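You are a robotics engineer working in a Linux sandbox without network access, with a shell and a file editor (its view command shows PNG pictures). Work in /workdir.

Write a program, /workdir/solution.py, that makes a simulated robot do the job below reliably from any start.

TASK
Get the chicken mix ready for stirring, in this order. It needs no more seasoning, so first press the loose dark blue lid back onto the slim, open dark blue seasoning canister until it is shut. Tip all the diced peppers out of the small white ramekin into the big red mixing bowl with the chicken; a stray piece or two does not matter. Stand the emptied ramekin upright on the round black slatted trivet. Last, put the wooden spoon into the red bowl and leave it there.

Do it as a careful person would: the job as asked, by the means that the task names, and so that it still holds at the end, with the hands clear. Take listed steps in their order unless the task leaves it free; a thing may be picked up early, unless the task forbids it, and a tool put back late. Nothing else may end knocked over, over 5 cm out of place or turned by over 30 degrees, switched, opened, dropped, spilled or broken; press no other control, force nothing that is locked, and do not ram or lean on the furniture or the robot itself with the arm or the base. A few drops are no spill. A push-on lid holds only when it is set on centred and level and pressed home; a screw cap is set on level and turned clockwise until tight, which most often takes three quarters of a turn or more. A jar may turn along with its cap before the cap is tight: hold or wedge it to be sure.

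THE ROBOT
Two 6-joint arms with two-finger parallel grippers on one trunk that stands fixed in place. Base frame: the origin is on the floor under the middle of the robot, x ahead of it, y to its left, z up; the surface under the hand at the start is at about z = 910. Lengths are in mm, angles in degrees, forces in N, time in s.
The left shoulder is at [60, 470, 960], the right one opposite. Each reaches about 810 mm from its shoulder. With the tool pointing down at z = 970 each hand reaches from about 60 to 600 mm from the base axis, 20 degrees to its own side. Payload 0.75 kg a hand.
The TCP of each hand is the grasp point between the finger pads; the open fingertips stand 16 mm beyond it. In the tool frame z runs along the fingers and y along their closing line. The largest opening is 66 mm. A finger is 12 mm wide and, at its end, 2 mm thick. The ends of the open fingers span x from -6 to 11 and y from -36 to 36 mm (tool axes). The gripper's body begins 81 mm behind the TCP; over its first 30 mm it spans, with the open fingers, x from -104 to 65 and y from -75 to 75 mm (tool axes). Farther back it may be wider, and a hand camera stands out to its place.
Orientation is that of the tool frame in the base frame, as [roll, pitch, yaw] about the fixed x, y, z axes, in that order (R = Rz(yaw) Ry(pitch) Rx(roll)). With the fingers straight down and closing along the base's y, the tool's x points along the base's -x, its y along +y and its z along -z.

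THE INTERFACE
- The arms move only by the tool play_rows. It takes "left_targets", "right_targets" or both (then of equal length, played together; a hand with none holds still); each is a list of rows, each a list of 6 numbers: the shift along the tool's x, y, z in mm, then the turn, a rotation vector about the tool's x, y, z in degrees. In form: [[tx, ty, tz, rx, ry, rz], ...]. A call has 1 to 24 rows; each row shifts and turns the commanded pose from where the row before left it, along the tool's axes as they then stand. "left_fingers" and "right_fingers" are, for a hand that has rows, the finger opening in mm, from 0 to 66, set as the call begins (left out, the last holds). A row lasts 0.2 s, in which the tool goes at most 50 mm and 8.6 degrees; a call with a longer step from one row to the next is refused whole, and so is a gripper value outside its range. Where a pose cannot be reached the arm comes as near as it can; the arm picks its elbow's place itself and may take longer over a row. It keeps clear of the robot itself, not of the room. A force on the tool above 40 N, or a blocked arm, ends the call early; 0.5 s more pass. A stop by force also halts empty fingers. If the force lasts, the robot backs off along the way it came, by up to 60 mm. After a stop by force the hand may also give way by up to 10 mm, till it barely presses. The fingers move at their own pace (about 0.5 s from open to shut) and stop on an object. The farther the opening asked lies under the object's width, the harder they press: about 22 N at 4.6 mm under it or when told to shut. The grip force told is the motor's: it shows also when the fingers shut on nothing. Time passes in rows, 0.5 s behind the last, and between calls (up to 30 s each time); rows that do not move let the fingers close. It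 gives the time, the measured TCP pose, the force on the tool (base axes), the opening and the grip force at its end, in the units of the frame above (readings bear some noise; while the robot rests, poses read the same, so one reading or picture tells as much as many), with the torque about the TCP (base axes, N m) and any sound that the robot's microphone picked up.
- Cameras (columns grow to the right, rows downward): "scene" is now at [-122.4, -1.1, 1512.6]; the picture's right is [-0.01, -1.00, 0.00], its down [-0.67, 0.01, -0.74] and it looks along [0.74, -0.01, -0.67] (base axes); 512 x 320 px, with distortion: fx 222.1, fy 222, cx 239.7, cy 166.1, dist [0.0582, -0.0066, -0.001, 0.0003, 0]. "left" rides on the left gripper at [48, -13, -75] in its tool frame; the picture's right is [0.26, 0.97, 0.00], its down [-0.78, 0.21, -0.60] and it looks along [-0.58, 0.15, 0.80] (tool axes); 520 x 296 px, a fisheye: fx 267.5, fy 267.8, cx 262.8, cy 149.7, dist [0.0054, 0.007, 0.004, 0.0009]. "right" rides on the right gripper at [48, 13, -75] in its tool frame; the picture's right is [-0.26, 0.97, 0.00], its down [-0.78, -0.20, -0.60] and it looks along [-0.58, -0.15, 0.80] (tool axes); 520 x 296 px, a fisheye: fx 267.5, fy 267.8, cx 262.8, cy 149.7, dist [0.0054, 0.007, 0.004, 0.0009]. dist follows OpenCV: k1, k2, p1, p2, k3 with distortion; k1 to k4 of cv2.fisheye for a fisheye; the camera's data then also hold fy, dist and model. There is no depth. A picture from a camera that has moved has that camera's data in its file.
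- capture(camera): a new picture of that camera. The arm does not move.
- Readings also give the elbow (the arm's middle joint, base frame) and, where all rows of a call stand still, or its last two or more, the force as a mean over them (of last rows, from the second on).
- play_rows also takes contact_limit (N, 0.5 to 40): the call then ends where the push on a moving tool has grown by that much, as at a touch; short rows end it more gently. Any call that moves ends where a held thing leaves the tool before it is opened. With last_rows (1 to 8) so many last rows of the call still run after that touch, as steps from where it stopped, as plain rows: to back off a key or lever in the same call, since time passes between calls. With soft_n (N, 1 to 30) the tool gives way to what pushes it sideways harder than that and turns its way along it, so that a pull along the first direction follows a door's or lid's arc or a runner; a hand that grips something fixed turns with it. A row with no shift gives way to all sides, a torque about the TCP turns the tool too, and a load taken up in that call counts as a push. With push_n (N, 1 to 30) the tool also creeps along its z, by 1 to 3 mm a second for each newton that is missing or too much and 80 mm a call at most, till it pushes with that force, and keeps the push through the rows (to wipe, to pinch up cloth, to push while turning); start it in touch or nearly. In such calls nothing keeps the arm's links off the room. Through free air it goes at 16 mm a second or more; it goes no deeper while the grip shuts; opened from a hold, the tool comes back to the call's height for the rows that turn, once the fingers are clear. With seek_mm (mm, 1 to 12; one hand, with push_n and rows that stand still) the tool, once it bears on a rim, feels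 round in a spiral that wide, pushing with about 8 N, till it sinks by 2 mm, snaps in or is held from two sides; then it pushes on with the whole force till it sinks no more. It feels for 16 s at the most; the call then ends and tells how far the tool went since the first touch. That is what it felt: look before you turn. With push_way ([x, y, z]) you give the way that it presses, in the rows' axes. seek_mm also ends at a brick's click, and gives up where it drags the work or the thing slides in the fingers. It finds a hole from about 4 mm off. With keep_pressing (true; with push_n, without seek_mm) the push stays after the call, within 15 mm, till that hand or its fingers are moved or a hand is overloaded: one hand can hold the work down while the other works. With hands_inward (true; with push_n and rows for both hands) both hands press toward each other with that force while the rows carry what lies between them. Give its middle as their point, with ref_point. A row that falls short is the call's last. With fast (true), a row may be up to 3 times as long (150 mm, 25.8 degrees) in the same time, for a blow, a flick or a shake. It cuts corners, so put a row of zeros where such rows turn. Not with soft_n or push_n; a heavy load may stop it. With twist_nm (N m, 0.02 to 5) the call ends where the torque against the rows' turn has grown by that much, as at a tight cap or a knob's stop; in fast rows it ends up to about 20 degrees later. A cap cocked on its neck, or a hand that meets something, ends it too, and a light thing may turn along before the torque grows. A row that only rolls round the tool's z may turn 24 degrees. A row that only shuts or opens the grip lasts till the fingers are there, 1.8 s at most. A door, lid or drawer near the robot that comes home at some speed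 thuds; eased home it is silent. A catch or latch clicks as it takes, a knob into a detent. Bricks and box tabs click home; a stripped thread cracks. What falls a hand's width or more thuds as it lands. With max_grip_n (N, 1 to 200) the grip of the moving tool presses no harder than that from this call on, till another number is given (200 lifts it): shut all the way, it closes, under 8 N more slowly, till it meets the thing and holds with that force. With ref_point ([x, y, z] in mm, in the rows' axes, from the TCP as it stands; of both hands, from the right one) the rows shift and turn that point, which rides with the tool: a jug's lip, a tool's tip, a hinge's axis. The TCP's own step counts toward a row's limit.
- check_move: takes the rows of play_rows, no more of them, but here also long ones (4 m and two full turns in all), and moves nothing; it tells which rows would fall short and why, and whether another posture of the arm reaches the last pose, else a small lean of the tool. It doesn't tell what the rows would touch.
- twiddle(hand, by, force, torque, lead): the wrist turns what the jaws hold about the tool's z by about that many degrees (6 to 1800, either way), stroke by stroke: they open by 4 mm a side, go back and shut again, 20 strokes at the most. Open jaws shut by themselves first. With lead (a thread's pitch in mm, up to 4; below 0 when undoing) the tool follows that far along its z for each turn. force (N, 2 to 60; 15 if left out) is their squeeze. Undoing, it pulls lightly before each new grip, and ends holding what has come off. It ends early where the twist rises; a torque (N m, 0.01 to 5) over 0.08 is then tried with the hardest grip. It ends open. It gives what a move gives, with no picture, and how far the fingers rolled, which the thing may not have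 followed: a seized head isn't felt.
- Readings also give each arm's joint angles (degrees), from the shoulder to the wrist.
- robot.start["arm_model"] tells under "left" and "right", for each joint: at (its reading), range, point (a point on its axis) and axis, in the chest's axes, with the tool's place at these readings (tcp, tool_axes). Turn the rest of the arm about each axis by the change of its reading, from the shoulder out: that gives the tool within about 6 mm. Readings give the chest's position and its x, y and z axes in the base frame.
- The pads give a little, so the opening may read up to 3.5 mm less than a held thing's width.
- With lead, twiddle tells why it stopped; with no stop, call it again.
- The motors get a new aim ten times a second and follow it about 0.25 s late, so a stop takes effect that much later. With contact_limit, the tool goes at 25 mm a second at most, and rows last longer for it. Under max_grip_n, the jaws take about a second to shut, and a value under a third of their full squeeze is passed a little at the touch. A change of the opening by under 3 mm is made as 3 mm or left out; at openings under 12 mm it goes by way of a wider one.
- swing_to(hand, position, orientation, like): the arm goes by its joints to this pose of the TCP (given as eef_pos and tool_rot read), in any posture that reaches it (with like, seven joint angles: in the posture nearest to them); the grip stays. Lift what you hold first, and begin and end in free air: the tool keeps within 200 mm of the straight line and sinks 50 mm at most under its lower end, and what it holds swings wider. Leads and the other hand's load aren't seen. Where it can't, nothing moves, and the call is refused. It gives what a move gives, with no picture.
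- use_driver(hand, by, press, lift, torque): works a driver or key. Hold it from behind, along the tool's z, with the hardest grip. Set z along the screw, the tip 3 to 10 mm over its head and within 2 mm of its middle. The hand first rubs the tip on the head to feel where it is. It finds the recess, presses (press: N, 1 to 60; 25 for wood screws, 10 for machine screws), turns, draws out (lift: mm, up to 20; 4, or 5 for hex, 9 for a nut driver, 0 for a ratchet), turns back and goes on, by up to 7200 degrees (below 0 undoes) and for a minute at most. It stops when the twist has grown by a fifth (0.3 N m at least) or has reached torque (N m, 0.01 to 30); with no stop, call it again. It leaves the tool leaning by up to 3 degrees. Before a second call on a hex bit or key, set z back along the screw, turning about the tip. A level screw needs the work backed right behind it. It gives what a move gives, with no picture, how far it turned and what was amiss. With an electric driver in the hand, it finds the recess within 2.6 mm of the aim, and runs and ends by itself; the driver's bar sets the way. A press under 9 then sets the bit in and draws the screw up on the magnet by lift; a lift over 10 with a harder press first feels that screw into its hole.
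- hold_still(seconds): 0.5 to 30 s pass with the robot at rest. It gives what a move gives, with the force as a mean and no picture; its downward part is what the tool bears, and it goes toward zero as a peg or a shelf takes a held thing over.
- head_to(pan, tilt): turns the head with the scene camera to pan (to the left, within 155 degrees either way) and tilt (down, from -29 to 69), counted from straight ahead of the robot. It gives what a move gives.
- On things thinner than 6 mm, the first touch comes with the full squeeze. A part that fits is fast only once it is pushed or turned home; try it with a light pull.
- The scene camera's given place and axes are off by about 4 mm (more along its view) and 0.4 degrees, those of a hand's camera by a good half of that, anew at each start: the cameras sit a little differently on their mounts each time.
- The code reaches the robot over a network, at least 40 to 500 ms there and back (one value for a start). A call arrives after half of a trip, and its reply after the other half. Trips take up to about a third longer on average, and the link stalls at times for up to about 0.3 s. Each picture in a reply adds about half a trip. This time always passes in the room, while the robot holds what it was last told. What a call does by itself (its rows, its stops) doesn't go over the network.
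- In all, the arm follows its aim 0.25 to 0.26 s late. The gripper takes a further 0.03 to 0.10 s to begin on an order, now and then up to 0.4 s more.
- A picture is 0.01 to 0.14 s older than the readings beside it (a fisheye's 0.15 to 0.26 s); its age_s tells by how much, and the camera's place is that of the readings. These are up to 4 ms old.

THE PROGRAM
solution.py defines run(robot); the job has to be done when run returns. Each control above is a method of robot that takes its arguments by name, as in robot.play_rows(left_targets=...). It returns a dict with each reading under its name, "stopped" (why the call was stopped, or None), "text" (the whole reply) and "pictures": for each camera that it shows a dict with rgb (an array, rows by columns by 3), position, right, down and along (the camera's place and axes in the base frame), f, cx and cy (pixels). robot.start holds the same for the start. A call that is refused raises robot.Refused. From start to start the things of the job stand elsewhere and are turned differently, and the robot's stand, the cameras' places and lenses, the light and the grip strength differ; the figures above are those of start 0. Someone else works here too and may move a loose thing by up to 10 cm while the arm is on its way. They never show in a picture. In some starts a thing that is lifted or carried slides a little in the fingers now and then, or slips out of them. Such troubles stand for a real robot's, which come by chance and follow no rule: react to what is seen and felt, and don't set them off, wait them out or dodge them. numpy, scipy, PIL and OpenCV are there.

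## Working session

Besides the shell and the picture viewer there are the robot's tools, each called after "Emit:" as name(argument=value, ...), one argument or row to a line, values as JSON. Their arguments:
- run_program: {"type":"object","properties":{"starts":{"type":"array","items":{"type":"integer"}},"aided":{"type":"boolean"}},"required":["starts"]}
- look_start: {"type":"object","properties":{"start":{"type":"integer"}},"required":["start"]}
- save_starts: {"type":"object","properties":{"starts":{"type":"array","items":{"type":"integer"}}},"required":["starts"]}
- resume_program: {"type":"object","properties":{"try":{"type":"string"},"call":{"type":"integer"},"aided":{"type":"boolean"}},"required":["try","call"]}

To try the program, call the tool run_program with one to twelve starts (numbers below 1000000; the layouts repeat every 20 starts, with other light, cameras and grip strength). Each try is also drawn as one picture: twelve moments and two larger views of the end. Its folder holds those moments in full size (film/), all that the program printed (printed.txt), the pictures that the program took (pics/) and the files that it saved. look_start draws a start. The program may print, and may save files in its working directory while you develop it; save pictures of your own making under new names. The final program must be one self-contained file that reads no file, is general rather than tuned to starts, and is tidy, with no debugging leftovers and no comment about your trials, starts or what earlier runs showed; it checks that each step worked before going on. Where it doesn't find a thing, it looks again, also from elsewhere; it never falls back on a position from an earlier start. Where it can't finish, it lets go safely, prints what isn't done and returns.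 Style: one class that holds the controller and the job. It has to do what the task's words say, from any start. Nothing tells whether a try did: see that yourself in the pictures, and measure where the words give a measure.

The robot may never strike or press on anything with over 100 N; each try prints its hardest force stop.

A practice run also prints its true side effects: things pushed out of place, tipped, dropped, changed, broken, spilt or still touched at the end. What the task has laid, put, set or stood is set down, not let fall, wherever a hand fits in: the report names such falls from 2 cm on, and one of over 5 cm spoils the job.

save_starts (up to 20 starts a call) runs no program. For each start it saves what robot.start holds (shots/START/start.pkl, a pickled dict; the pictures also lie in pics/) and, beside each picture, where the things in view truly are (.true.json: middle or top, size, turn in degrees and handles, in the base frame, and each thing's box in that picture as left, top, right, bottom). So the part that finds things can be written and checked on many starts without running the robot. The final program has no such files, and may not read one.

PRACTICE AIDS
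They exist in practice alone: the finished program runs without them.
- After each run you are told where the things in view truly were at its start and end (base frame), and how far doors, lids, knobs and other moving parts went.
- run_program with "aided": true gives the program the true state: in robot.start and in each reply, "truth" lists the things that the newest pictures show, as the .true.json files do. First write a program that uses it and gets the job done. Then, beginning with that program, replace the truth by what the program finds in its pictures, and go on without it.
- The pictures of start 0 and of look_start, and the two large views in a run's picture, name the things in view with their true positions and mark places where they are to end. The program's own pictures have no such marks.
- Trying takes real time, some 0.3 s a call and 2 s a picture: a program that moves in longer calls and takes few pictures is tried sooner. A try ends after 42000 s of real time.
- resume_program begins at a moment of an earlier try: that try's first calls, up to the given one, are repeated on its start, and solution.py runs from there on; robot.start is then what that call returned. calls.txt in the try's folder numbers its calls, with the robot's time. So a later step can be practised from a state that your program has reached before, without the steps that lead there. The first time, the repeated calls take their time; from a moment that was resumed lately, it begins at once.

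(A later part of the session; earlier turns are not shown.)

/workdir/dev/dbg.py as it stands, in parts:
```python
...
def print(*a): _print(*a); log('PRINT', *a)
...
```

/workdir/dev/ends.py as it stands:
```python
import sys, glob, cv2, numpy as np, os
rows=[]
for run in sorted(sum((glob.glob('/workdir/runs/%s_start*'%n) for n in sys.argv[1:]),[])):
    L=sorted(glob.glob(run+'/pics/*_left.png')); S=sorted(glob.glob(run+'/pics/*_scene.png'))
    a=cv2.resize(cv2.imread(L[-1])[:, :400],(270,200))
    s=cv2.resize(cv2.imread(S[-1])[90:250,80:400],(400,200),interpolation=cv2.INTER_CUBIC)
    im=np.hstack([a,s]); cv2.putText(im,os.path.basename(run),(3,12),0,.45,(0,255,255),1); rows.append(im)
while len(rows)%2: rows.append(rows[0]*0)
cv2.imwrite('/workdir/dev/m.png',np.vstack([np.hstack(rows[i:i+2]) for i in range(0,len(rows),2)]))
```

View /workdir/dev/m.png

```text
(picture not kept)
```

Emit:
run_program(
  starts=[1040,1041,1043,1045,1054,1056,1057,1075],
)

```text
start 1040: the program ran to its end; ended at 317 s after 224 calls; force stops 0; side effects: none; picture: runs/103_start1040/film.png
truly, at the start (base frame, mm): seasoning canister middle [400.0, -280.0, 965.0], turned -90.0 degrees; ramekin middle [360.0, 190.0, 939.0], turned -90.0 degrees; mixing bowl middle [400.0, -50.0, 966.0], turned -90.0 degrees; trivet middle [340.0, 360.0, 919.0], turned -90.0 degrees; wooden spoon middle [537.0, -345.0, 922.0], turned -89.0 degrees; canister lid middle [340.0, -380.0, 914.0], turned -90.0 degrees; spoon rest middle [537.0, -335.0, 917.0], turned -89.0 degrees; top worktop unit drawer middle [458.0, 370.0, 780.0], slid to 0.0 (shut 0.0, open 475.0)
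truly, at the end (base frame, mm): seasoning canister middle [399.0, -280.0, 965.0], turned -90.0 degrees; ramekin middle [335.0, 366.0, 957.0], turned -101.0 degrees; mixing bowl middle [400.0, -50.0, 966.0], turned -90.0 degrees; trivet middle [340.0, 360.0, 919.0], turned -90.0 degrees; wooden spoon middle [397.0, 23.0, 1009.0], turned -90.0 degrees; canister lid middle [399.0, -280.0, 1018.0], turned -92.0 degrees; spoon rest middle [545.0, -334.0, 917.0], turned -88.0 degrees; top worktop unit drawer middle [458.0, 370.0, 780.0], slid to 0.0 (shut 0.0, open 475.0)
truly, parts that move: top worktop unit drawer slides from 0 (shut) to 475 (open) mm: 0 at the start, 0 to 0 on the way, 0 at the end; right pan cupboard door turns from 0 (shut) to 108 (open) degrees: 0 at the start, 0 to 0 on the way, 0 at the end; left pan cupboard door turns from 0 (shut) to 108 (open) degrees: 0 at the start, 0 to 0 on the way, 0 at the end; second worktop unit drawer slides from 0 (shut) to 475 (open) mm: 0 at the start, 0 to 0 on the way, 0 at the end
done

start 1041: the program ran to its end; ended at 303 s after 225 calls; force stops 0; side effects: none; picture: runs/103_start1041/film.png
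truly, at the start (base frame, mm): seasoning canister middle [400.0, -280.0, 965.0], turned -90.0 degrees; ramekin middle [360.0, 190.0, 939.0], turned -90.0 degrees; mixing bowl middle [400.0, -50.0, 966.0], turned -90.0 degrees; trivet middle [340.0, 360.0, 919.0], turned -90.0 degrees; wooden spoon middle [537.0, -345.0, 922.0], turned -89.0 degrees; canister lid middle [340.0, -380.0, 914.0], turned -90.0 degrees; spoon rest middle [537.0, -335.0, 917.0], turned -89.0 degrees; top worktop unit drawer middle [458.0, 370.0, 780.0], slid to 0.0 (shut 0.0, open 475.0); chip bowl middle [580.0, -750.0, 953.0], turned -90.0 degrees
truly, at the end (base frame, mm): seasoning canister middle [402.0, -279.0, 965.0], turned -93.0 degrees; ramekin middle [344.0, 361.0, 957.0], turned -95.0 degrees; mixing bowl middle [400.0, -50.0, 966.0], turned -90.0 degrees; trivet middle [340.0, 360.0, 919.0], turned -90.0 degrees; wooden spoon middle [393.0, 17.0, 1004.0], turned -91.0 degrees; canister lid middle [402.0, -279.0, 1018.0], turned -105.0 degrees; spoon rest middle [537.0, -335.0, 917.0], turned -89.0 degrees; top worktop unit drawer middle [458.0, 370.0, 780.0], slid to 0.0 (shut 0.0, open 475.0)
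truly, parts that move: top worktop unit drawer slides from 0 (shut) to 475 (open) mm: 0 at the start, 0 to 0 on the way, 0 at the end; right pan cupboard door turns from 0 (shut) to 108 (open) degrees: 0 at the start, 0 to 0 on the way, 0 at the end; left pan cupboard door turns from 0 (shut) to 108 (open) degrees: 0 at the start, 0 to 0 on the way, 0 at the end; second worktop unit drawer slides from 0 (shut) to 475 (open) mm: 0 at the start, 0 to 0 on the way, 0 at the end
could not shut the canister: swing_to was refused: it found no way there; nothing moved
done

start 1043: the program ran to its end; ended at 311 s after 217 calls; force stops 0; side effects: none; picture: runs/103_start1043/film.png
truly, at the start (base frame, mm): seasoning canister middle [400.0, -280.0, 965.0], turned -90.0 degrees; ramekin middle [360.0, 190.0, 939.0], turned -90.0 degrees; mixing bowl middle [400.0, -50.0, 966.0], turned -90.0 degrees; trivet middle [340.0, 360.0, 919.0], turned -90.0 degrees; wooden spoon middle [537.0, -345.0, 922.0], turned -89.0 degrees; canister lid middle [340.0, -380.0, 914.0], turned -90.0 degrees; spoon rest middle [537.0, -335.0, 917.0], turned -89.0 degrees; top worktop unit drawer middle [458.0, 370.0, 780.0], slid to 0.0 (shut 0.0, open 475.0)
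truly, at the end (base frame, mm): seasoning canister middle [402.0, -281.0, 965.0], turned -89.0 degrees; ramekin middle [347.0, 369.0, 957.0], turned -81.0 degrees; mixing bowl middle [400.0, -50.0, 966.0], turned -90.0 degrees; trivet middle [340.0, 360.0, 919.0], turned -90.0 degrees; wooden spoon middle [402.0, 24.0, 1008.0], turned -90.0 degrees; canister lid middle [402.0, -281.0, 1018.0], turned -90.0 degrees; spoon rest middle [535.0, -335.0, 917.0], turned -89.0 degrees; top worktop unit drawer middle [458.0, 370.0, 780.0], slid to 0.0 (shut 0.0, open 475.0); chip bowl middle [580.0, -750.0, 953.0], turned -90.0 degrees
truly, parts that move: top worktop unit drawer slides from 0 (shut) to 475 (open) mm: 0 at the start, 0 to 0 on the way, 0 at the end; right pan cupboard door turns from 0 (shut) to 108 (open) degrees: 0 at the start, 0 to 0 on the way, 0 at the end; left pan cupboard door turns from 0 (shut) to 108 (open) degrees: 0 at the start, 0 to 0 on the way, 0 at the end; second worktop unit drawer slides from 0 (shut) to 475 (open) mm: 0 at the start, 0 to 0 on the way, 0 at the end
done

start 1045: the program ran to its end; ended at 300 s after 212 calls; force stops 0; side effects: none; picture: runs/103_start1045/film.png
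truly, at the start (base frame, mm): seasoning canister middle [400.0, -230.0, 965.0], turned -90.0 degrees; ramekin middle [360.0, 240.0, 939.0], turned -90.0 degrees; mixing bowl middle [400.0, 0.0, 966.0], turned -90.0 degrees; trivet middle [340.0, 410.0, 919.0], turned -90.0 degrees; wooden spoon middle [537.0, -295.0, 922.0], turned -89.0 degrees; canister lid middle [340.0, -330.0, 914.0], turned -90.0 degrees; spoon rest middle [537.0, -285.0, 917.0], turned -89.0 degrees; top worktop unit drawer middle [458.0, 420.0, 780.0], slid to 0.0 (shut 0.0, open 475.0); chip bowl middle [580.0, -700.0, 953.0], turned -90.0 degrees
truly, at the end (base frame, mm): seasoning canister middle [400.0, -230.0, 965.0], turned -90.0 degrees; ramekin middle [333.0, 414.0, 957.0], turned -166.0 degrees; mixing bowl middle [400.0, 0.0, 966.0], turned -90.0 degrees; trivet middle [340.0, 410.0, 919.0], turned -90.0 degrees; wooden spoon middle [394.0, 71.0, 1008.0], turned -91.0 degrees; canister lid middle [400.0, -230.0, 1018.0], turned -71.0 degrees; spoon rest middle [537.0, -285.0, 917.0], turned -89.0 degrees; top worktop unit drawer middle [458.0, 420.0, 780.0], slid to 0.0 (shut 0.0, open 475.0); chip bowl middle [580.0, -700.0, 953.0], turned -90.0 degrees
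truly, parts that move: top worktop unit drawer slides from 0 (shut) to 475 (open) mm: 0 at the start, 0 to 0 on the way, 0 at the end; right pan cupboard door turns from 0 (shut) to 108 (open) degrees: 0 at the start, 0 to 0 on the way, 0 at the end; left pan cupboard door turns from 0 (shut) to 108 (open) degrees: 0 at the start, 0 to 0 on the way, 0 at the end; second worktop unit drawer slides from 0 (shut) to 475 (open) mm: 0 at the start, 0 to 0 on the way, 0 at the end
done

start 1054: the program ran to its end; ended at 316 s after 247 calls; force stops 0; side effects: none; picture: runs/103_start1054/film.png
truly, at the start (base frame, mm): seasoning canister middle [400.0, -330.0, 965.0], turned -90.0 degrees; ramekin middle [360.0, 140.0, 939.0], turned -90.0 degrees; mixing bowl middle [400.0, -100.0, 966.0], turned -90.0 degrees; trivet middle [340.0, 310.0, 919.0], turned -90.0 degrees; wooden spoon middle [537.0, -395.0, 922.0], turned -89.0 degrees; canister lid middle [340.0, -430.0, 914.0], turned -90.0 degrees; spoon rest middle [537.0, -385.0, 917.0], turned -89.0 degrees; top worktop unit drawer middle [458.0, 320.0, 780.0], slid to 0.0 (shut 0.0, open 475.0)
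truly, at the end (base frame, mm): seasoning canister middle [401.0, -331.0, 965.0], turned -90.0 degrees; ramekin middle [342.0, 301.0, 957.0], turned -101.0 degrees; mixing bowl middle [400.0, -100.0, 966.0], turned -90.0 degrees; trivet middle [340.0, 310.0, 919.0], turned -90.0 degrees; wooden spoon middle [398.0, -26.0, 1008.0], turned -90.0 degrees; canister lid middle [401.0, -331.0, 1018.0], turned -92.0 degrees; spoon rest middle [537.0, -385.0, 917.0], turned -89.0 degrees; top worktop unit drawer middle [458.0, 320.0, 780.0], slid to 0.0 (shut 0.0, open 475.0)
truly, parts that move: top worktop unit drawer slides from 0 (shut) to 475 (open) mm: 0 at the start, 0 to 0 on the way, 0 at the end; right pan cupboard door turns from 0 (shut) to 108 (open) degrees: 0 at the start, 0 to 0 on the way, 0 at the end; left pan cupboard door turns from 0 (shut) to 108 (open) degrees: 0 at the start, 0 to 0 on the way, 0 at the end; second worktop unit drawer slides from 0 (shut) to 475 (open) mm: 0 at the start, 0 to 0 on the way, 0 at the end
done

start 1056: the program ran to its end; ended at 312 s after 233 calls; force stops 0; side effects: none; picture: runs/103_start1056/film.png
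truly, at the start (base frame, mm): seasoning canister middle [450.0, -280.0, 965.0], turned -90.0 degrees; ramekin middle [410.0, 190.0, 939.0], turned -90.0 degrees; mixing bowl middle [450.0, -50.0, 966.0], turned -90.0 degrees; trivet middle [390.0, 360.0, 919.0], turned -90.0 degrees; wooden spoon middle [587.0, -345.0, 922.0], turned -89.0 degrees; canister lid middle [390.0, -380.0, 914.0], turned -90.0 degrees; spoon rest middle [587.0, -335.0, 917.0], turned -89.0 degrees; top worktop unit drawer middle [508.0, 370.0, 780.0], slid to 0.0 (shut 0.0, open 475.0)
truly, at the end (base frame, mm): seasoning canister middle [450.0, -280.0, 965.0], turned -90.0 degrees; ramekin middle [386.0, 371.0, 957.0], turned -33.0 degrees; mixing bowl middle [450.0, -50.0, 966.0], turned -90.0 degrees; trivet middle [390.0, 360.0, 919.0], turned -90.0 degrees; wooden spoon middle [445.0, 19.0, 1007.0], turned -91.0 degrees; canister lid middle [450.0, -280.0, 1018.0], turned -78.0 degrees; spoon rest middle [590.0, -335.0, 917.0], turned -89.0 degrees; top worktop unit drawer middle [508.0, 370.0, 780.0], slid to 0.0 (shut 0.0, open 475.0)
truly, parts that move: top worktop unit drawer slides from 0 (shut) to 475 (open) mm: 0 at the start, 0 to 0 on the way, 0 at the end; right pan cupboard door turns from 0 (shut) to 108 (open) degrees: 0 at the start, 0 to 0 on the way, 0 at the end; left pan cupboard door turns from 0 (shut) to 108 (open) degrees: 0 at the start, 0 to 0 on the way, 0 at the end; second worktop unit drawer slides from 0 (shut) to 475 (open) mm: 0 at the start, 0 to 0 on the way, 0 at the end
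done

start 1057: the program ran to its end; ended at 352 s after 254 calls; force stops 0; side effects: none; picture: runs/103_start1057/film.png
truly, at the start (base frame, mm): seasoning canister middle [450.0, -330.0, 965.0], turned -90.0 degrees; ramekin middle [410.0, 140.0, 939.0], turned -90.0 degrees; mixing bowl middle [450.0, -100.0, 966.0], turned -90.0 degrees; trivet middle [390.0, 310.0, 919.0], turned -90.0 degrees; wooden spoon middle [587.0, -395.0, 922.0], turned -89.0 degrees; canister lid middle [390.0, -430.0, 914.0], turned -90.0 degrees; spoon rest middle [587.0, -385.0, 917.0], turned -89.0 degrees
truly, at the end (base frame, mm): seasoning canister middle [449.0, -330.0, 965.0], turned -90.0 degrees; ramekin middle [392.0, 312.0, 957.0], turned -58.0 degrees; mixing bowl middle [450.0, -100.0, 966.0], turned -90.0 degrees; trivet middle [390.0, 310.0, 919.0], turned -90.0 degrees; wooden spoon middle [452.0, -44.0, 1002.0], turned -91.0 degrees; canister lid middle [449.0, -330.0, 1018.0], turned -78.0 degrees; spoon rest middle [590.0, -385.0, 917.0], turned -89.0 degrees
truly, parts that move: left pan cupboard door turns from 0 (shut) to 108 (open) degrees: 0 at the start, 0 to 0 on the way, 0 at the end; top worktop unit drawer slides from 0 (shut) to 475 (open) mm: 0 at the start, 0 to 0 on the way, 0 at the end; second worktop unit drawer slides from 0 (shut) to 475 (open) mm: 0 at the start, 0 to 0 on the way, 0 at the end
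done

start 1075: the program ran to its end; ended at 429 s after 273 calls; force stops 0; side effects: none; picture: runs/103_start1075/film.png
truly, at the start (base frame, mm): seasoning canister middle [500.0, -180.0, 965.0], turned -90.0 degrees; ramekin middle [460.0, 290.0, 939.0], turned -90.0 degrees; mixing bowl middle [500.0, 50.0, 966.0], turned -90.0 degrees; trivet middle [440.0, 460.0, 919.0], turned -90.0 degrees; wooden spoon middle [637.0, -245.0, 922.0], turned -89.0 degrees; canister lid middle [440.0, -280.0, 914.0], turned -90.0 degrees
truly, at the end (base frame, mm): seasoning canister middle [496.0, -179.0, 965.0], turned -90.0 degrees; ramekin middle [424.0, 464.0, 957.0], turned -90.0 degrees; mixing bowl middle [500.0, 50.0, 966.0], turned -90.0 degrees; trivet middle [440.0, 460.0, 919.0], turned -90.0 degrees; wooden spoon middle [438.0, 74.0, 1003.0], turned -48.0 degrees; canister lid middle [496.0, -179.0, 1018.0], turned -73.0 degrees
truly, parts that move: right pan cupboard door turns from 0 (shut) to 108 (open) degrees: 0 at the start, 0 to 0 on the way, 0 at the end; top worktop unit drawer slides from 0 (shut) to 475 (open) mm: 0 at the start, 0 to 0 on the way, 0 at the end; second worktop unit drawer slides from 0 (shut) to 475 (open) mm: 0 at the start, 0 to 0 on the way, 0 at the end
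could not shut the canister: the lid hangs askew in the fingers
done
```

```bash
cd /workdir; diff solution.py dev/old/clean_c13b.py && echo "clean build in place"; python3 dev/ends.py 103; head -n 110 runs/103_start1041/calls.txt | tail -n 60 | cut -c1-60 | awk '{printf "%s:%s:%s ", $1,$2,substr($0,index($0,$4))}'
```

```text
clean build in place
51:64.1:play_rows 52:65.0:play_rows 53:66.6:play_rows 54:69.1:play_rows 55:70.2:hold_still 56:70.3:capture 57:72.9:play_rows 58:74.0:hold_still 59:74.1:capture 60:75.5:play_rows 61:76.7:hold_still 62:76.8:capture 63:78.6:play_rows 64:80.3:play_rows 65:81.9:play_rows 66:83.8:play_rows 67:85.6:play_rows 68:88.5:swing_to 69:89.9:play_rows 70:91.0:hold_still 71:91.1:capture 72:92.4:hold_still 73:92.5:capture 74:95.1:swing_to 75:96.2:play_rows 76:97.3:hold_still 77:97.5:capture 78:98.9:play_rows 79:103.0:swing_to 80:104.1:play_rows 81:105.2:hold_still 82:105.3:capture 83:106.9:play_rows 84:108.5:play_rows 85:109.4:play_rows 86:112.5:play_rows 87:114.7:play_rows 88:116.5:play_rows 89:120.6:swing_to 90:121.7:play_rows 91:122.8:hold_still 92:123.0:capture 93:124.4:play_rows 94:127.9:swing_to 95:128.9:play_rows 96:130.1:hold_still 97:130.2:capture 98:131.5:play_rows 99:134.6:swing_to 100:135.9:play_rows 101:137.0:hold_still 102:137.2:capture 103:138.6:play_rows 104:140.7:swing_to 105:141.7:play_rows 106:142.7:play_rows 107:143.6:play_rows 108:144.4:play_rows 109:145.7:play_rows 110:147.3:play_rows 
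```

View /workdir/dev/m.png

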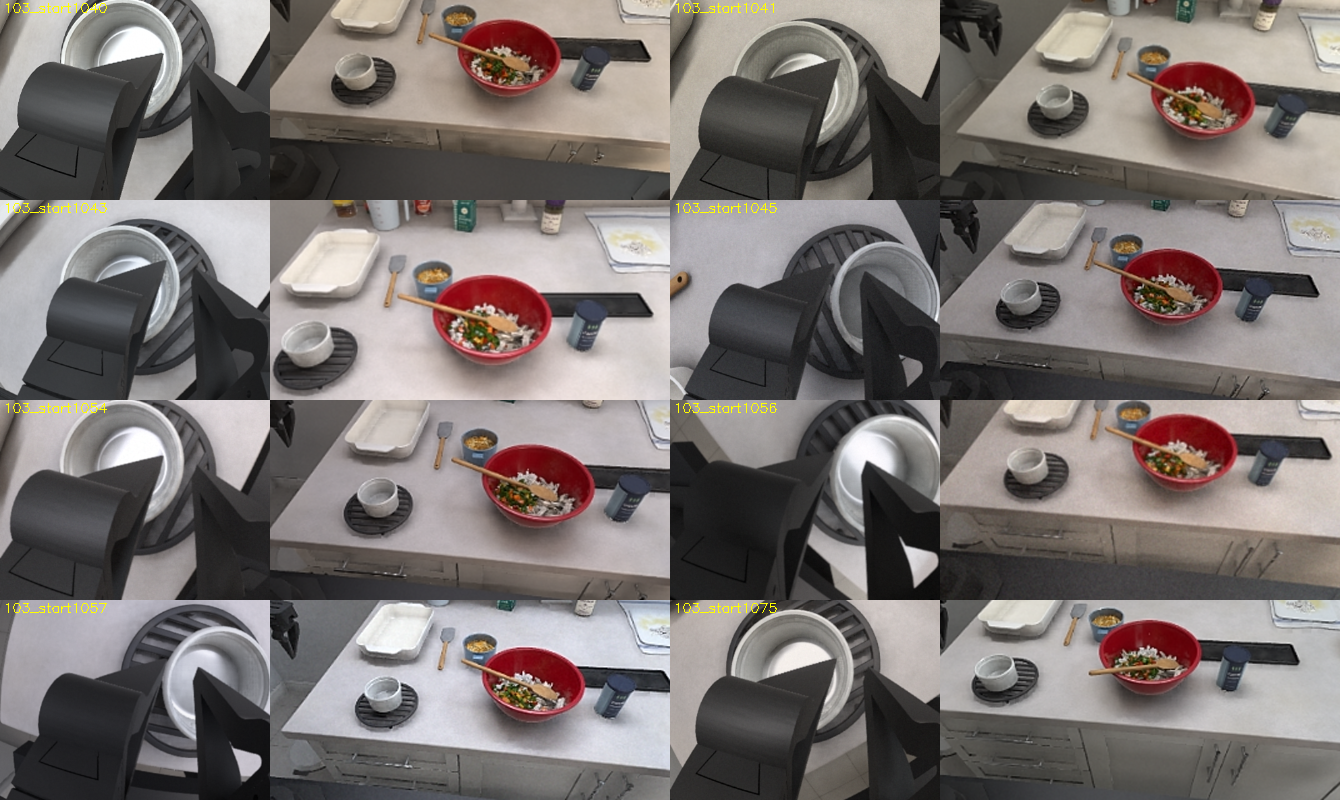

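Emit:
run_program(
  starts=[1044,1046,1047,1048,1049,1050,1059,1062],
)

```text
start 1044: the program ran to its end; ended at 302 s after 229 calls; force stops 0; side effects: none; picture: runs/104_start1044/film.png
truly, at the start (base frame, mm): seasoning canister middle [400.0, -280.0, 965.0], turned -90.0 degrees; ramekin middle [360.0, 190.0, 939.0], turned -90.0 degrees; mixing bowl middle [400.0, -50.0, 966.0], turned -90.0 degrees; trivet middle [340.0, 360.0, 919.0], turned -90.0 degrees; wooden spoon middle [537.0, -345.0, 922.0], turned -89.0 degrees; canister lid middle [340.0, -380.0, 914.0], turned -90.0 degrees; spoon rest middle [537.0, -335.0, 917.0], turned -89.0 degrees; top worktop unit drawer middle [458.0, 370.0, 780.0], slid to 0.0 (shut 0.0, open 475.0)
truly, at the end (base frame, mm): seasoning canister middle [400.0, -280.0, 965.0], turned -90.0 degrees; ramekin middle [345.0, 360.0, 957.0], turned -97.0 degrees; mixing bowl middle [400.0, -50.0, 966.0], turned -90.0 degrees; trivet middle [340.0, 360.0, 919.0], turned -90.0 degrees; wooden spoon middle [395.0, 30.0, 1011.0], turned -90.0 degrees; canister lid middle [400.0, -280.0, 1018.0], turned -95.0 degrees; spoon rest middle [541.0, -335.0, 917.0], turned -89.0 degrees; top worktop unit drawer middle [458.0, 370.0, 780.0], slid to 0.0 (shut 0.0, open 475.0)
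truly, parts that move: top worktop unit drawer slides from 0 (shut) to 475 (open) mm: 0 at the start, 0 to 0 on the way, 0 at the end; right pan cupboard door turns from 0 (shut) to 108 (open) degrees: 0 at the start, 0 to 0 on the way, 0 at the end; left pan cupboard door turns from 0 (shut) to 108 (open) degrees: 0 at the start, 0 to 0 on the way, 0 at the end; second worktop unit drawer slides from 0 (shut) to 475 (open) mm: 0 at the start, 0 to 0 on the way, 0 at the end
done

start 1046: the program ran to its end; ended at 344 s after 230 calls; force stops 0; side effects: none; picture: runs/104_start1046/film.png
truly, at the start (base frame, mm): seasoning canister middle [400.0, -280.0, 965.0], turned -90.0 degrees; ramekin middle [360.0, 190.0, 939.0], turned -90.0 degrees; mixing bowl middle [400.0, -50.0, 966.0], turned -90.0 degrees; trivet middle [340.0, 360.0, 919.0], turned -90.0 degrees; wooden spoon middle [537.0, -345.0, 922.0], turned -89.0 degrees; canister lid middle [340.0, -380.0, 914.0], turned -90.0 degrees; spoon rest middle [537.0, -335.0, 917.0], turned -89.0 degrees; top worktop unit drawer middle [458.0, 370.0, 780.0], slid to 0.0 (shut 0.0, open 475.0)
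truly, at the end (base frame, mm): seasoning canister middle [400.0, -281.0, 965.0], turned -90.0 degrees; ramekin middle [343.0, 368.0, 957.0], turned -83.0 degrees; mixing bowl middle [400.0, -50.0, 966.0], turned -90.0 degrees; trivet middle [340.0, 360.0, 919.0], turned -90.0 degrees; wooden spoon middle [399.0, 13.0, 1005.0], turned -91.0 degrees; canister lid middle [400.0, -281.0, 1018.0], turned -56.0 degrees; spoon rest middle [538.0, -335.0, 917.0], turned -89.0 degrees; top worktop unit drawer middle [458.0, 370.0, 780.0], slid to 0.0 (shut 0.0, open 475.0)
truly, parts that move: top worktop unit drawer slides from 0 (shut) to 475 (open) mm: 0 at the start, 0 to 0 on the way, 0 at the end; right pan cupboard door turns from 0 (shut) to 108 (open) degrees: 0 at the start, 0 to 0 on the way, 0 at the end; left pan cupboard door turns from 0 (shut) to 108 (open) degrees: 0 at the start, 0 to 0 on the way, 0 at the end; second worktop unit drawer slides from 0 (shut) to 475 (open) mm: 0 at the start, 0 to 0 on the way, 0 at the end
done

start 1047: the program ran to its end; ended at 335 s after 236 calls; force stops 0; side effects: none; picture: runs/104_start1047/film.png
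truly, at the start (base frame, mm): seasoning canister middle [400.0, -280.0, 965.0], turned -90.0 degrees; ramekin middle [360.0, 190.0, 939.0], turned -90.0 degrees; mixing bowl middle [400.0, -50.0, 966.0], turned -90.0 degrees; trivet middle [340.0, 360.0, 919.0], turned -90.0 degrees; wooden spoon middle [537.0, -345.0, 922.0], turned -89.0 degrees; canister lid middle [340.0, -380.0, 914.0], turned -90.0 degrees; spoon rest middle [537.0, -335.0, 917.0], turned -89.0 degrees; top worktop unit drawer middle [458.0, 370.0, 780.0], slid to 0.0 (shut 0.0, open 475.0)
truly, at the end (base frame, mm): seasoning canister middle [404.0, -281.0, 965.0], turned -90.0 degrees; ramekin middle [332.0, 369.0, 957.0], turned -99.0 degrees; mixing bowl middle [400.0, -50.0, 966.0], turned -90.0 degrees; trivet middle [340.0, 360.0, 919.0], turned -90.0 degrees; wooden spoon middle [400.0, 7.0, 1002.0], turned -91.0 degrees; canister lid middle [404.0, -281.0, 1018.0], turned -88.0 degrees; spoon rest middle [538.0, -334.0, 917.0], turned -89.0 degrees; top worktop unit drawer middle [458.0, 370.0, 780.0], slid to 0.0 (shut 0.0, open 475.0); chip bowl middle [580.0, -750.0, 953.0], turned -90.0 degrees
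truly, parts that move: top worktop unit drawer slides from 0 (shut) to 475 (open) mm: 0 at the start, 0 to 0 on the way, 0 at the end; right pan cupboard door turns from 0 (shut) to 108 (open) degrees: 0 at the start, 0 to 0 on the way, 0 at the end; left pan cupboard door turns from 0 (shut) to 108 (open) degrees: 0 at the start, 0 to 0 on the way, 0 at the end; second worktop unit drawer slides from 0 (shut) to 475 (open) mm: 0 at the start, 0 to 0 on the way, 0 at the end
could not tip the peppers into the bowl: swing_to was refused: it found no way there; nothing moved
done

start 1048: the program ran to its end; ended at 366 s after 246 calls; force stops 0; side effects: none; picture: runs/104_start1048/film.png
truly, at the start (base frame, mm): seasoning canister middle [400.0, -280.0, 965.0], turned -90.0 degrees; ramekin middle [360.0, 190.0, 939.0], turned -90.0 degrees; mixing bowl middle [400.0, -50.0, 966.0], turned -90.0 degrees; trivet middle [340.0, 360.0, 919.0], turned -90.0 degrees; wooden spoon middle [537.0, -345.0, 922.0], turned -89.0 degrees; canister lid middle [340.0, -380.0, 914.0], turned -90.0 degrees; spoon rest middle [537.0, -335.0, 917.0], turned -89.0 degrees; top worktop unit drawer middle [458.0, 370.0, 780.0], slid to 0.0 (shut 0.0, open 475.0)
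truly, at the end (base frame, mm): seasoning canister middle [400.0, -280.0, 965.0], turned -91.0 degrees; ramekin middle [345.0, 363.0, 957.0], turned -97.0 degrees; mixing bowl middle [400.0, -50.0, 966.0], turned -90.0 degrees; trivet middle [340.0, 360.0, 919.0], turned -90.0 degrees; wooden spoon middle [395.0, 14.0, 1004.0], turned -91.0 degrees; canister lid middle [400.0, -280.0, 1018.0], turned -53.0 degrees; spoon rest middle [542.0, -334.0, 917.0], turned -89.0 degrees; top worktop unit drawer middle [458.0, 370.0, 780.0], slid to 0.0 (shut 0.0, open 475.0); chip bowl middle [580.0, -750.0, 953.0], turned -90.0 degrees
truly, parts that move: top worktop unit drawer slides from 0 (shut) to 475 (open) mm: 0 at the start, 0 to 0 on the way, 0 at the end; right pan cupboard door turns from 0 (shut) to 108 (open) degrees: 0 at the start, 0 to 0 on the way, 0 at the end; left pan cupboard door turns from 0 (shut) to 108 (open) degrees: 0 at the start, 0 to 0 on the way, 0 at the end; second worktop unit drawer slides from 0 (shut) to 475 (open) mm: 0 at the start, 0 to 0 on the way, 0 at the end
done

start 1049: the program ran to its end; ended at 353 s after 269 calls; force stops 0; side effects: none; picture: runs/104_start1049/film.png
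truly, at the start (base frame, mm): seasoning canister middle [400.0, -230.0, 965.0], turned -90.0 degrees; ramekin middle [360.0, 240.0, 939.0], turned -90.0 degrees; mixing bowl middle [400.0, 0.0, 966.0], turned -90.0 degrees; trivet middle [340.0, 410.0, 919.0], turned -90.0 degrees; wooden spoon middle [537.0, -295.0, 922.0], turned -89.0 degrees; canister lid middle [340.0, -330.0, 914.0], turned -90.0 degrees; spoon rest middle [537.0, -285.0, 917.0], turned -89.0 degrees; top worktop unit drawer middle [458.0, 420.0, 780.0], slid to 0.0 (shut 0.0, open 475.0); chip bowl middle [580.0, -700.0, 953.0], turned -90.0 degrees
truly, at the end (base frame, mm): seasoning canister middle [405.0, -230.0, 965.0], turned -91.0 degrees; ramekin middle [344.0, 408.0, 957.0], turned -166.0 degrees; mixing bowl middle [400.0, 0.0, 966.0], turned -90.0 degrees; trivet middle [340.0, 410.0, 919.0], turned -90.0 degrees; wooden spoon middle [415.0, 59.0, 1002.0], turned -87.0 degrees; canister lid middle [405.0, -230.0, 1018.0], turned -76.0 degrees; spoon rest middle [547.0, -283.0, 917.0], turned -87.0 degrees; top worktop unit drawer middle [458.0, 420.0, 780.0], slid to 0.0 (shut 0.0, open 475.0); chip bowl middle [580.0, -700.0, 953.0], turned -90.0 degrees
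truly, parts that move: top worktop unit drawer slides from 0 (shut) to 475 (open) mm: 0 at the start, 0 to 0 on the way, 0 at the end; right pan cupboard door turns from 0 (shut) to 108 (open) degrees: 0 at the start, 0 to 0 on the way, 0 at the end; left pan cupboard door turns from 0 (shut) to 108 (open) degrees: 0 at the start, 0 to 0 on the way, 0 at the end; second worktop unit drawer slides from 0 (shut) to 475 (open) mm: 0 at the start, 0 to 0 on the way, 0 at the end
done

start 1050: the program ran to its end; ended at 313 s after 221 calls; force stops 0; side effects: none; picture: runs/104_start1050/film.png
truly, at the start (base frame, mm): seasoning canister middle [400.0, -280.0, 965.0], turned -90.0 degrees; ramekin middle [360.0, 190.0, 939.0], turned -90.0 degrees; mixing bowl middle [400.0, -50.0, 966.0], turned -90.0 degrees; trivet middle [340.0, 360.0, 919.0], turned -90.0 degrees; wooden spoon middle [537.0, -345.0, 922.0], turned -89.0 degrees; canister lid middle [340.0, -380.0, 914.0], turned -90.0 degrees; spoon rest middle [537.0, -335.0, 917.0], turned -89.0 degrees; top worktop unit drawer middle [458.0, 370.0, 780.0], slid to 0.0 (shut 0.0, open 475.0)
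truly, at the end (base frame, mm): seasoning canister middle [401.0, -280.0, 965.0], turned -90.0 degrees; ramekin middle [341.0, 363.0, 957.0], turned -98.0 degrees; mixing bowl middle [400.0, -50.0, 966.0], turned -90.0 degrees; trivet middle [340.0, 360.0, 919.0], turned -90.0 degrees; wooden spoon middle [395.0, 10.0, 1003.0], turned -91.0 degrees; canister lid middle [401.0, -280.0, 1018.0], turned -89.0 degrees; spoon rest middle [542.0, -334.0, 917.0], turned -89.0 degrees; top worktop unit drawer middle [458.0, 370.0, 780.0], slid to 0.0 (shut 0.0, open 475.0); chip bowl middle [580.0, -750.0, 953.0], turned -90.0 degrees
truly, parts that move: top worktop unit drawer slides from 0 (shut) to 475 (open) mm: 0 at the start, 0 to 0 on the way, 0 at the end; right pan cupboard door turns from 0 (shut) to 108 (open) degrees: 0 at the start, 0 to 0 on the way, 0 at the end; left pan cupboard door turns from 0 (shut) to 108 (open) degrees: 0 at the start, 0 to 0 on the way, 0 at the end; second worktop unit drawer slides from 0 (shut) to 475 (open) mm: 0 at the start, 0 to 0 on the way, 0 at the end
done

start 1059: the program ran to its end; ended at 327 s after 215 calls; force stops 0; side effects: none; picture: runs/104_start1059/film.png
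truly, at the start (base frame, mm): seasoning canister middle [400.0, -180.0, 965.0], turned -90.0 degrees; ramekin middle [360.0, 290.0, 939.0], turned -90.0 degrees; mixing bowl middle [400.0, 50.0, 966.0], turned -90.0 degrees; trivet middle [340.0, 460.0, 919.0], turned -90.0 degrees; wooden spoon middle [537.0, -245.0, 922.0], turned -89.0 degrees; canister lid middle [340.0, -280.0, 914.0], turned -90.0 degrees; chip bowl middle [580.0, -650.0, 953.0], turned -90.0 degrees; top worktop unit drawer middle [458.0, 470.0, 780.0], slid to 0.0 (shut 0.0, open 475.0); spoon rest middle [537.0, -235.0, 917.0], turned -89.0 degrees
truly, at the end (base frame, mm): seasoning canister middle [402.0, -180.0, 965.0], turned -90.0 degrees; ramekin middle [354.0, 456.0, 957.0], turned -69.0 degrees; mixing bowl middle [400.0, 50.0, 966.0], turned -90.0 degrees; trivet middle [340.0, 460.0, 919.0], turned -90.0 degrees; wooden spoon middle [406.0, 119.0, 1009.0], turned -104.0 degrees; canister lid middle [402.0, -180.0, 1018.0], turned -78.0 degrees; chip bowl middle [580.0, -650.0, 953.0], turned -90.0 degrees; spoon rest middle [542.0, -234.0, 917.0], turned -88.0 degrees; top worktop unit drawer middle [458.0, 470.0, 780.0], slid to 0.0 (shut 0.0, open 475.0)
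truly, parts that move: top worktop unit drawer slides from 0 (shut) to 475 (open) mm: 0 at the start, 0 to 0 on the way, 0 at the end; right pan cupboard door turns from 0 (shut) to 108 (open) degrees: 0 at the start, 0 to 0 on the way, 0 at the end; second worktop unit drawer slides from 0 (shut) to 475 (open) mm: 0 at the start, 0 to 0 on the way, 0 at the end
done

start 1062: the program ran to its end; ended at 366 s after 240 calls; force stops 0; side effects: none; picture: runs/104_start1062/film.png
truly, at the start (base frame, mm): seasoning canister middle [400.0, -180.0, 965.0], turned -90.0 degrees; ramekin middle [360.0, 290.0, 939.0], turned -90.0 degrees; mixing bowl middle [400.0, 50.0, 966.0], turned -90.0 degrees; trivet middle [340.0, 460.0, 919.0], turned -90.0 degrees; wooden spoon middle [537.0, -245.0, 922.0], turned -89.0 degrees; canister lid middle [340.0, -280.0, 914.0], turned -90.0 degrees; chip bowl middle [580.0, -650.0, 953.0], turned -90.0 degrees; top worktop unit drawer middle [458.0, 470.0, 780.0], slid to 0.0 (shut 0.0, open 475.0); spoon rest middle [537.0, -235.0, 917.0], turned -89.0 degrees
truly, at the end (base frame, mm): seasoning canister middle [402.0, -180.0, 965.0], turned -90.0 degrees; ramekin middle [347.0, 461.0, 957.0], turned -60.0 degrees; mixing bowl middle [400.0, 50.0, 966.0], turned -90.0 degrees; trivet middle [340.0, 460.0, 919.0], turned -90.0 degrees; wooden spoon middle [434.0, 112.0, 1010.0], turned -120.0 degrees; canister lid middle [402.0, -180.0, 1018.0], turned -80.0 degrees; chip bowl middle [580.0, -650.0, 953.0], turned -90.0 degrees; top worktop unit drawer middle [458.0, 470.0, 780.0], slid to 0.0 (shut 0.0, open 475.0); spoon rest middle [533.0, -234.0, 917.0], turned -90.0 degrees; cheese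 bowl middle [600.0, 210.0, 946.0], turned -90.0 degrees
truly, parts that move: top worktop unit drawer slides from 0 (shut) to 475 (open) mm: 0 at the start, 0 to 0 on the way, 0 at the end; right pan cupboard door turns from 0 (shut) to 108 (open) degrees: 0 at the start, 0 to 0 on the way, 0 at the end; second worktop unit drawer slides from 0 (shut) to 475 (open) mm: 0 at the start, 0 to 0 on the way, 0 at the end
could not tip the peppers into the bowl: stopped in row 6 (left hand): the held thing left the tool; the commanded pose is now the measured one
done
```

```bash
cd /workdir; diff solution.py dev/old/clean_c13b.py && echo "clean build in place"; python3 dev/ends.py 104; cp dev/m.png dev/m104.png; ls runs/104_start1062/pics | grep scene.png | tr '\n' ' '; python3 - <<'EOF'
import cv2, glob, numpy as np
S=sorted(glob.glob('/workdir/runs/104_start1062/pics/*_scene.png'))
a=[cv2.resize(cv2.imread(f),None,fx=1.6,fy=1.6,interpolation=cv2.INTER_CUBIC) for f in (S[0],S[-1])]
f=cv2.imread(sorted(glob.glob('/workdir/runs/104_start1062/film/*.png'))[-1])
top=np.hstack(a); f=cv2.resize(f,(int(f.shape[1]*600/f.shape[0]),600))
pad=np.zeros((600,top.shape[1],3),np.uint8); pad[:,:min(f.shape[1],top.shape[1])]=f[:,:top.shape[1]]
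cv2.imwrite('/workdir/dev/m1062.png',np.vstack([top,pad]))
EOF
```

```text
clean build in place
000_scene.png 002_scene.png 004_scene.png 024_scene.png 026_scene.png 044_scene.png 046_scene.png 133_scene.png 135_scene.png 160_scene.png 162_scene.png 182_scene.png 185_scene.png 200_scene.png 203_scene.png 225_scene.png 227_scene.png 229_scene.png 231_scene.png 252_scene.png 255_scene.png 272_scene.png 274_scene.png 
```

View /workdir/dev/m104.png

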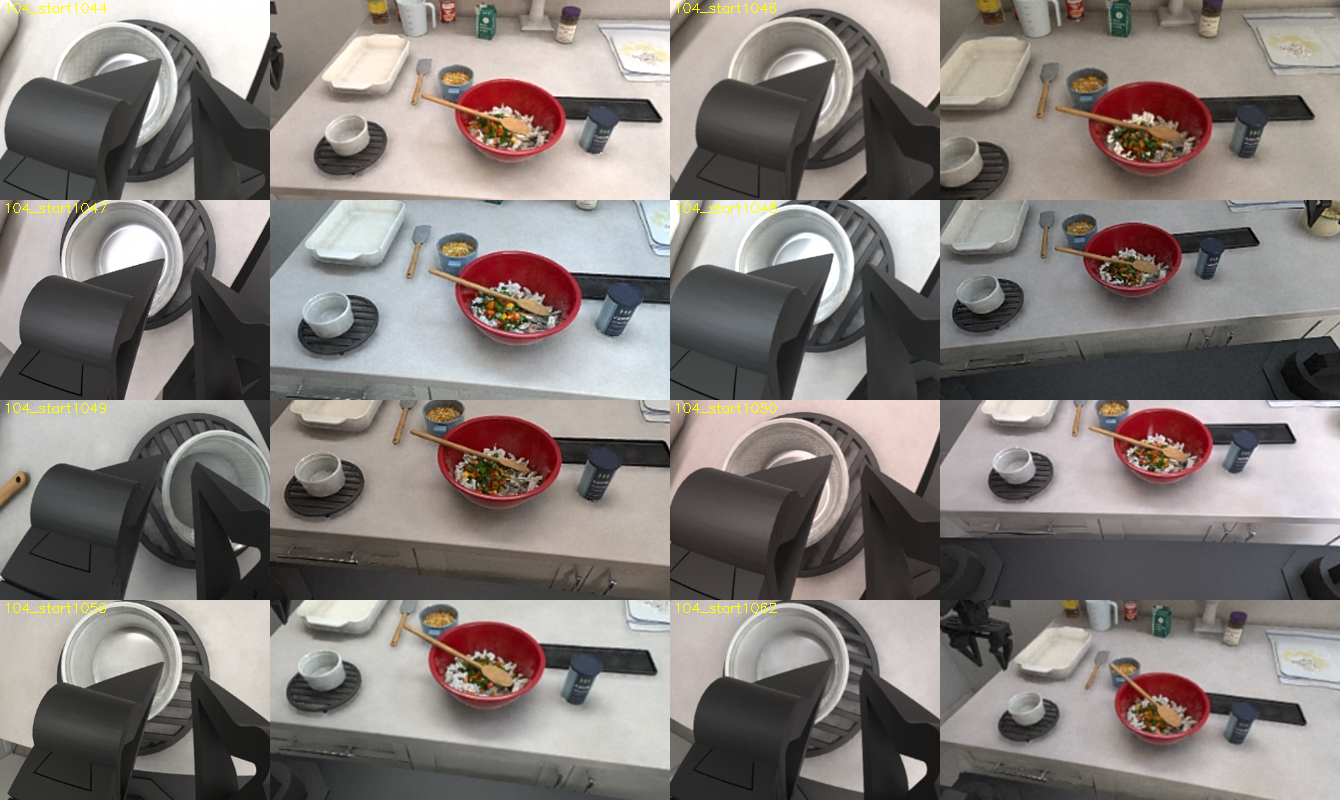

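View /workdir/dev/m1062.png

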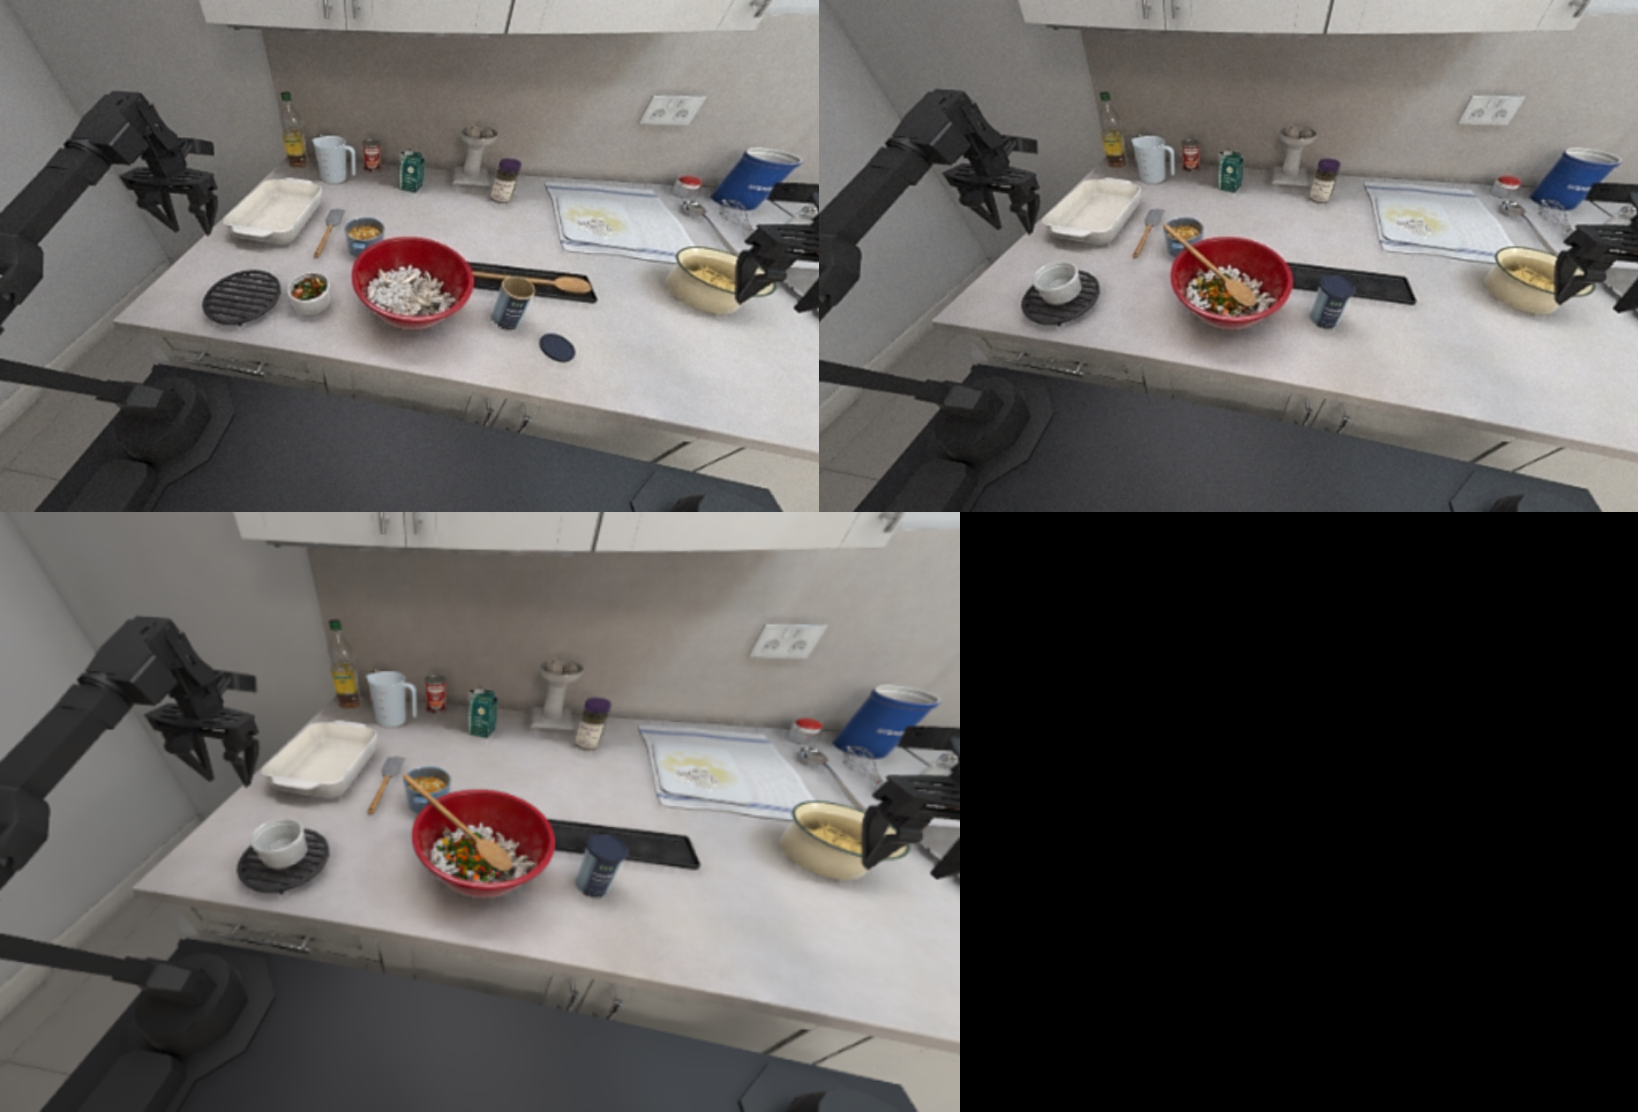

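```bash
cd /workdir && cmp solution.py dev/old/clean_c13b.py && echo identical && python3 -c "import ast;t=ast.parse(open('solution.py').read());print([ (type(n).__name__, n.name) for n in t.body if hasattr(n,'name')])" && wc -l solution.py && grep -nE "open\(|truth|pickle|imwrite|np\.load|\.save\(" solution.py | head
```

```text
identical
[('FunctionDef', 'turn'), ('FunctionDef', 'turn_between'), ('FunctionDef', 'between'), ('FunctionDef', 'unit'), ('FunctionDef', 'heading_of'), ('FunctionDef', 'flat'), ('FunctionDef', 'leaning'), ('FunctionDef', 'circle'), ('FunctionDef', 'rings'), ('FunctionDef', 'ramp'), ('ClassDef', 'Cook'), ('FunctionDef', 'run')]
1303 solution.py
```

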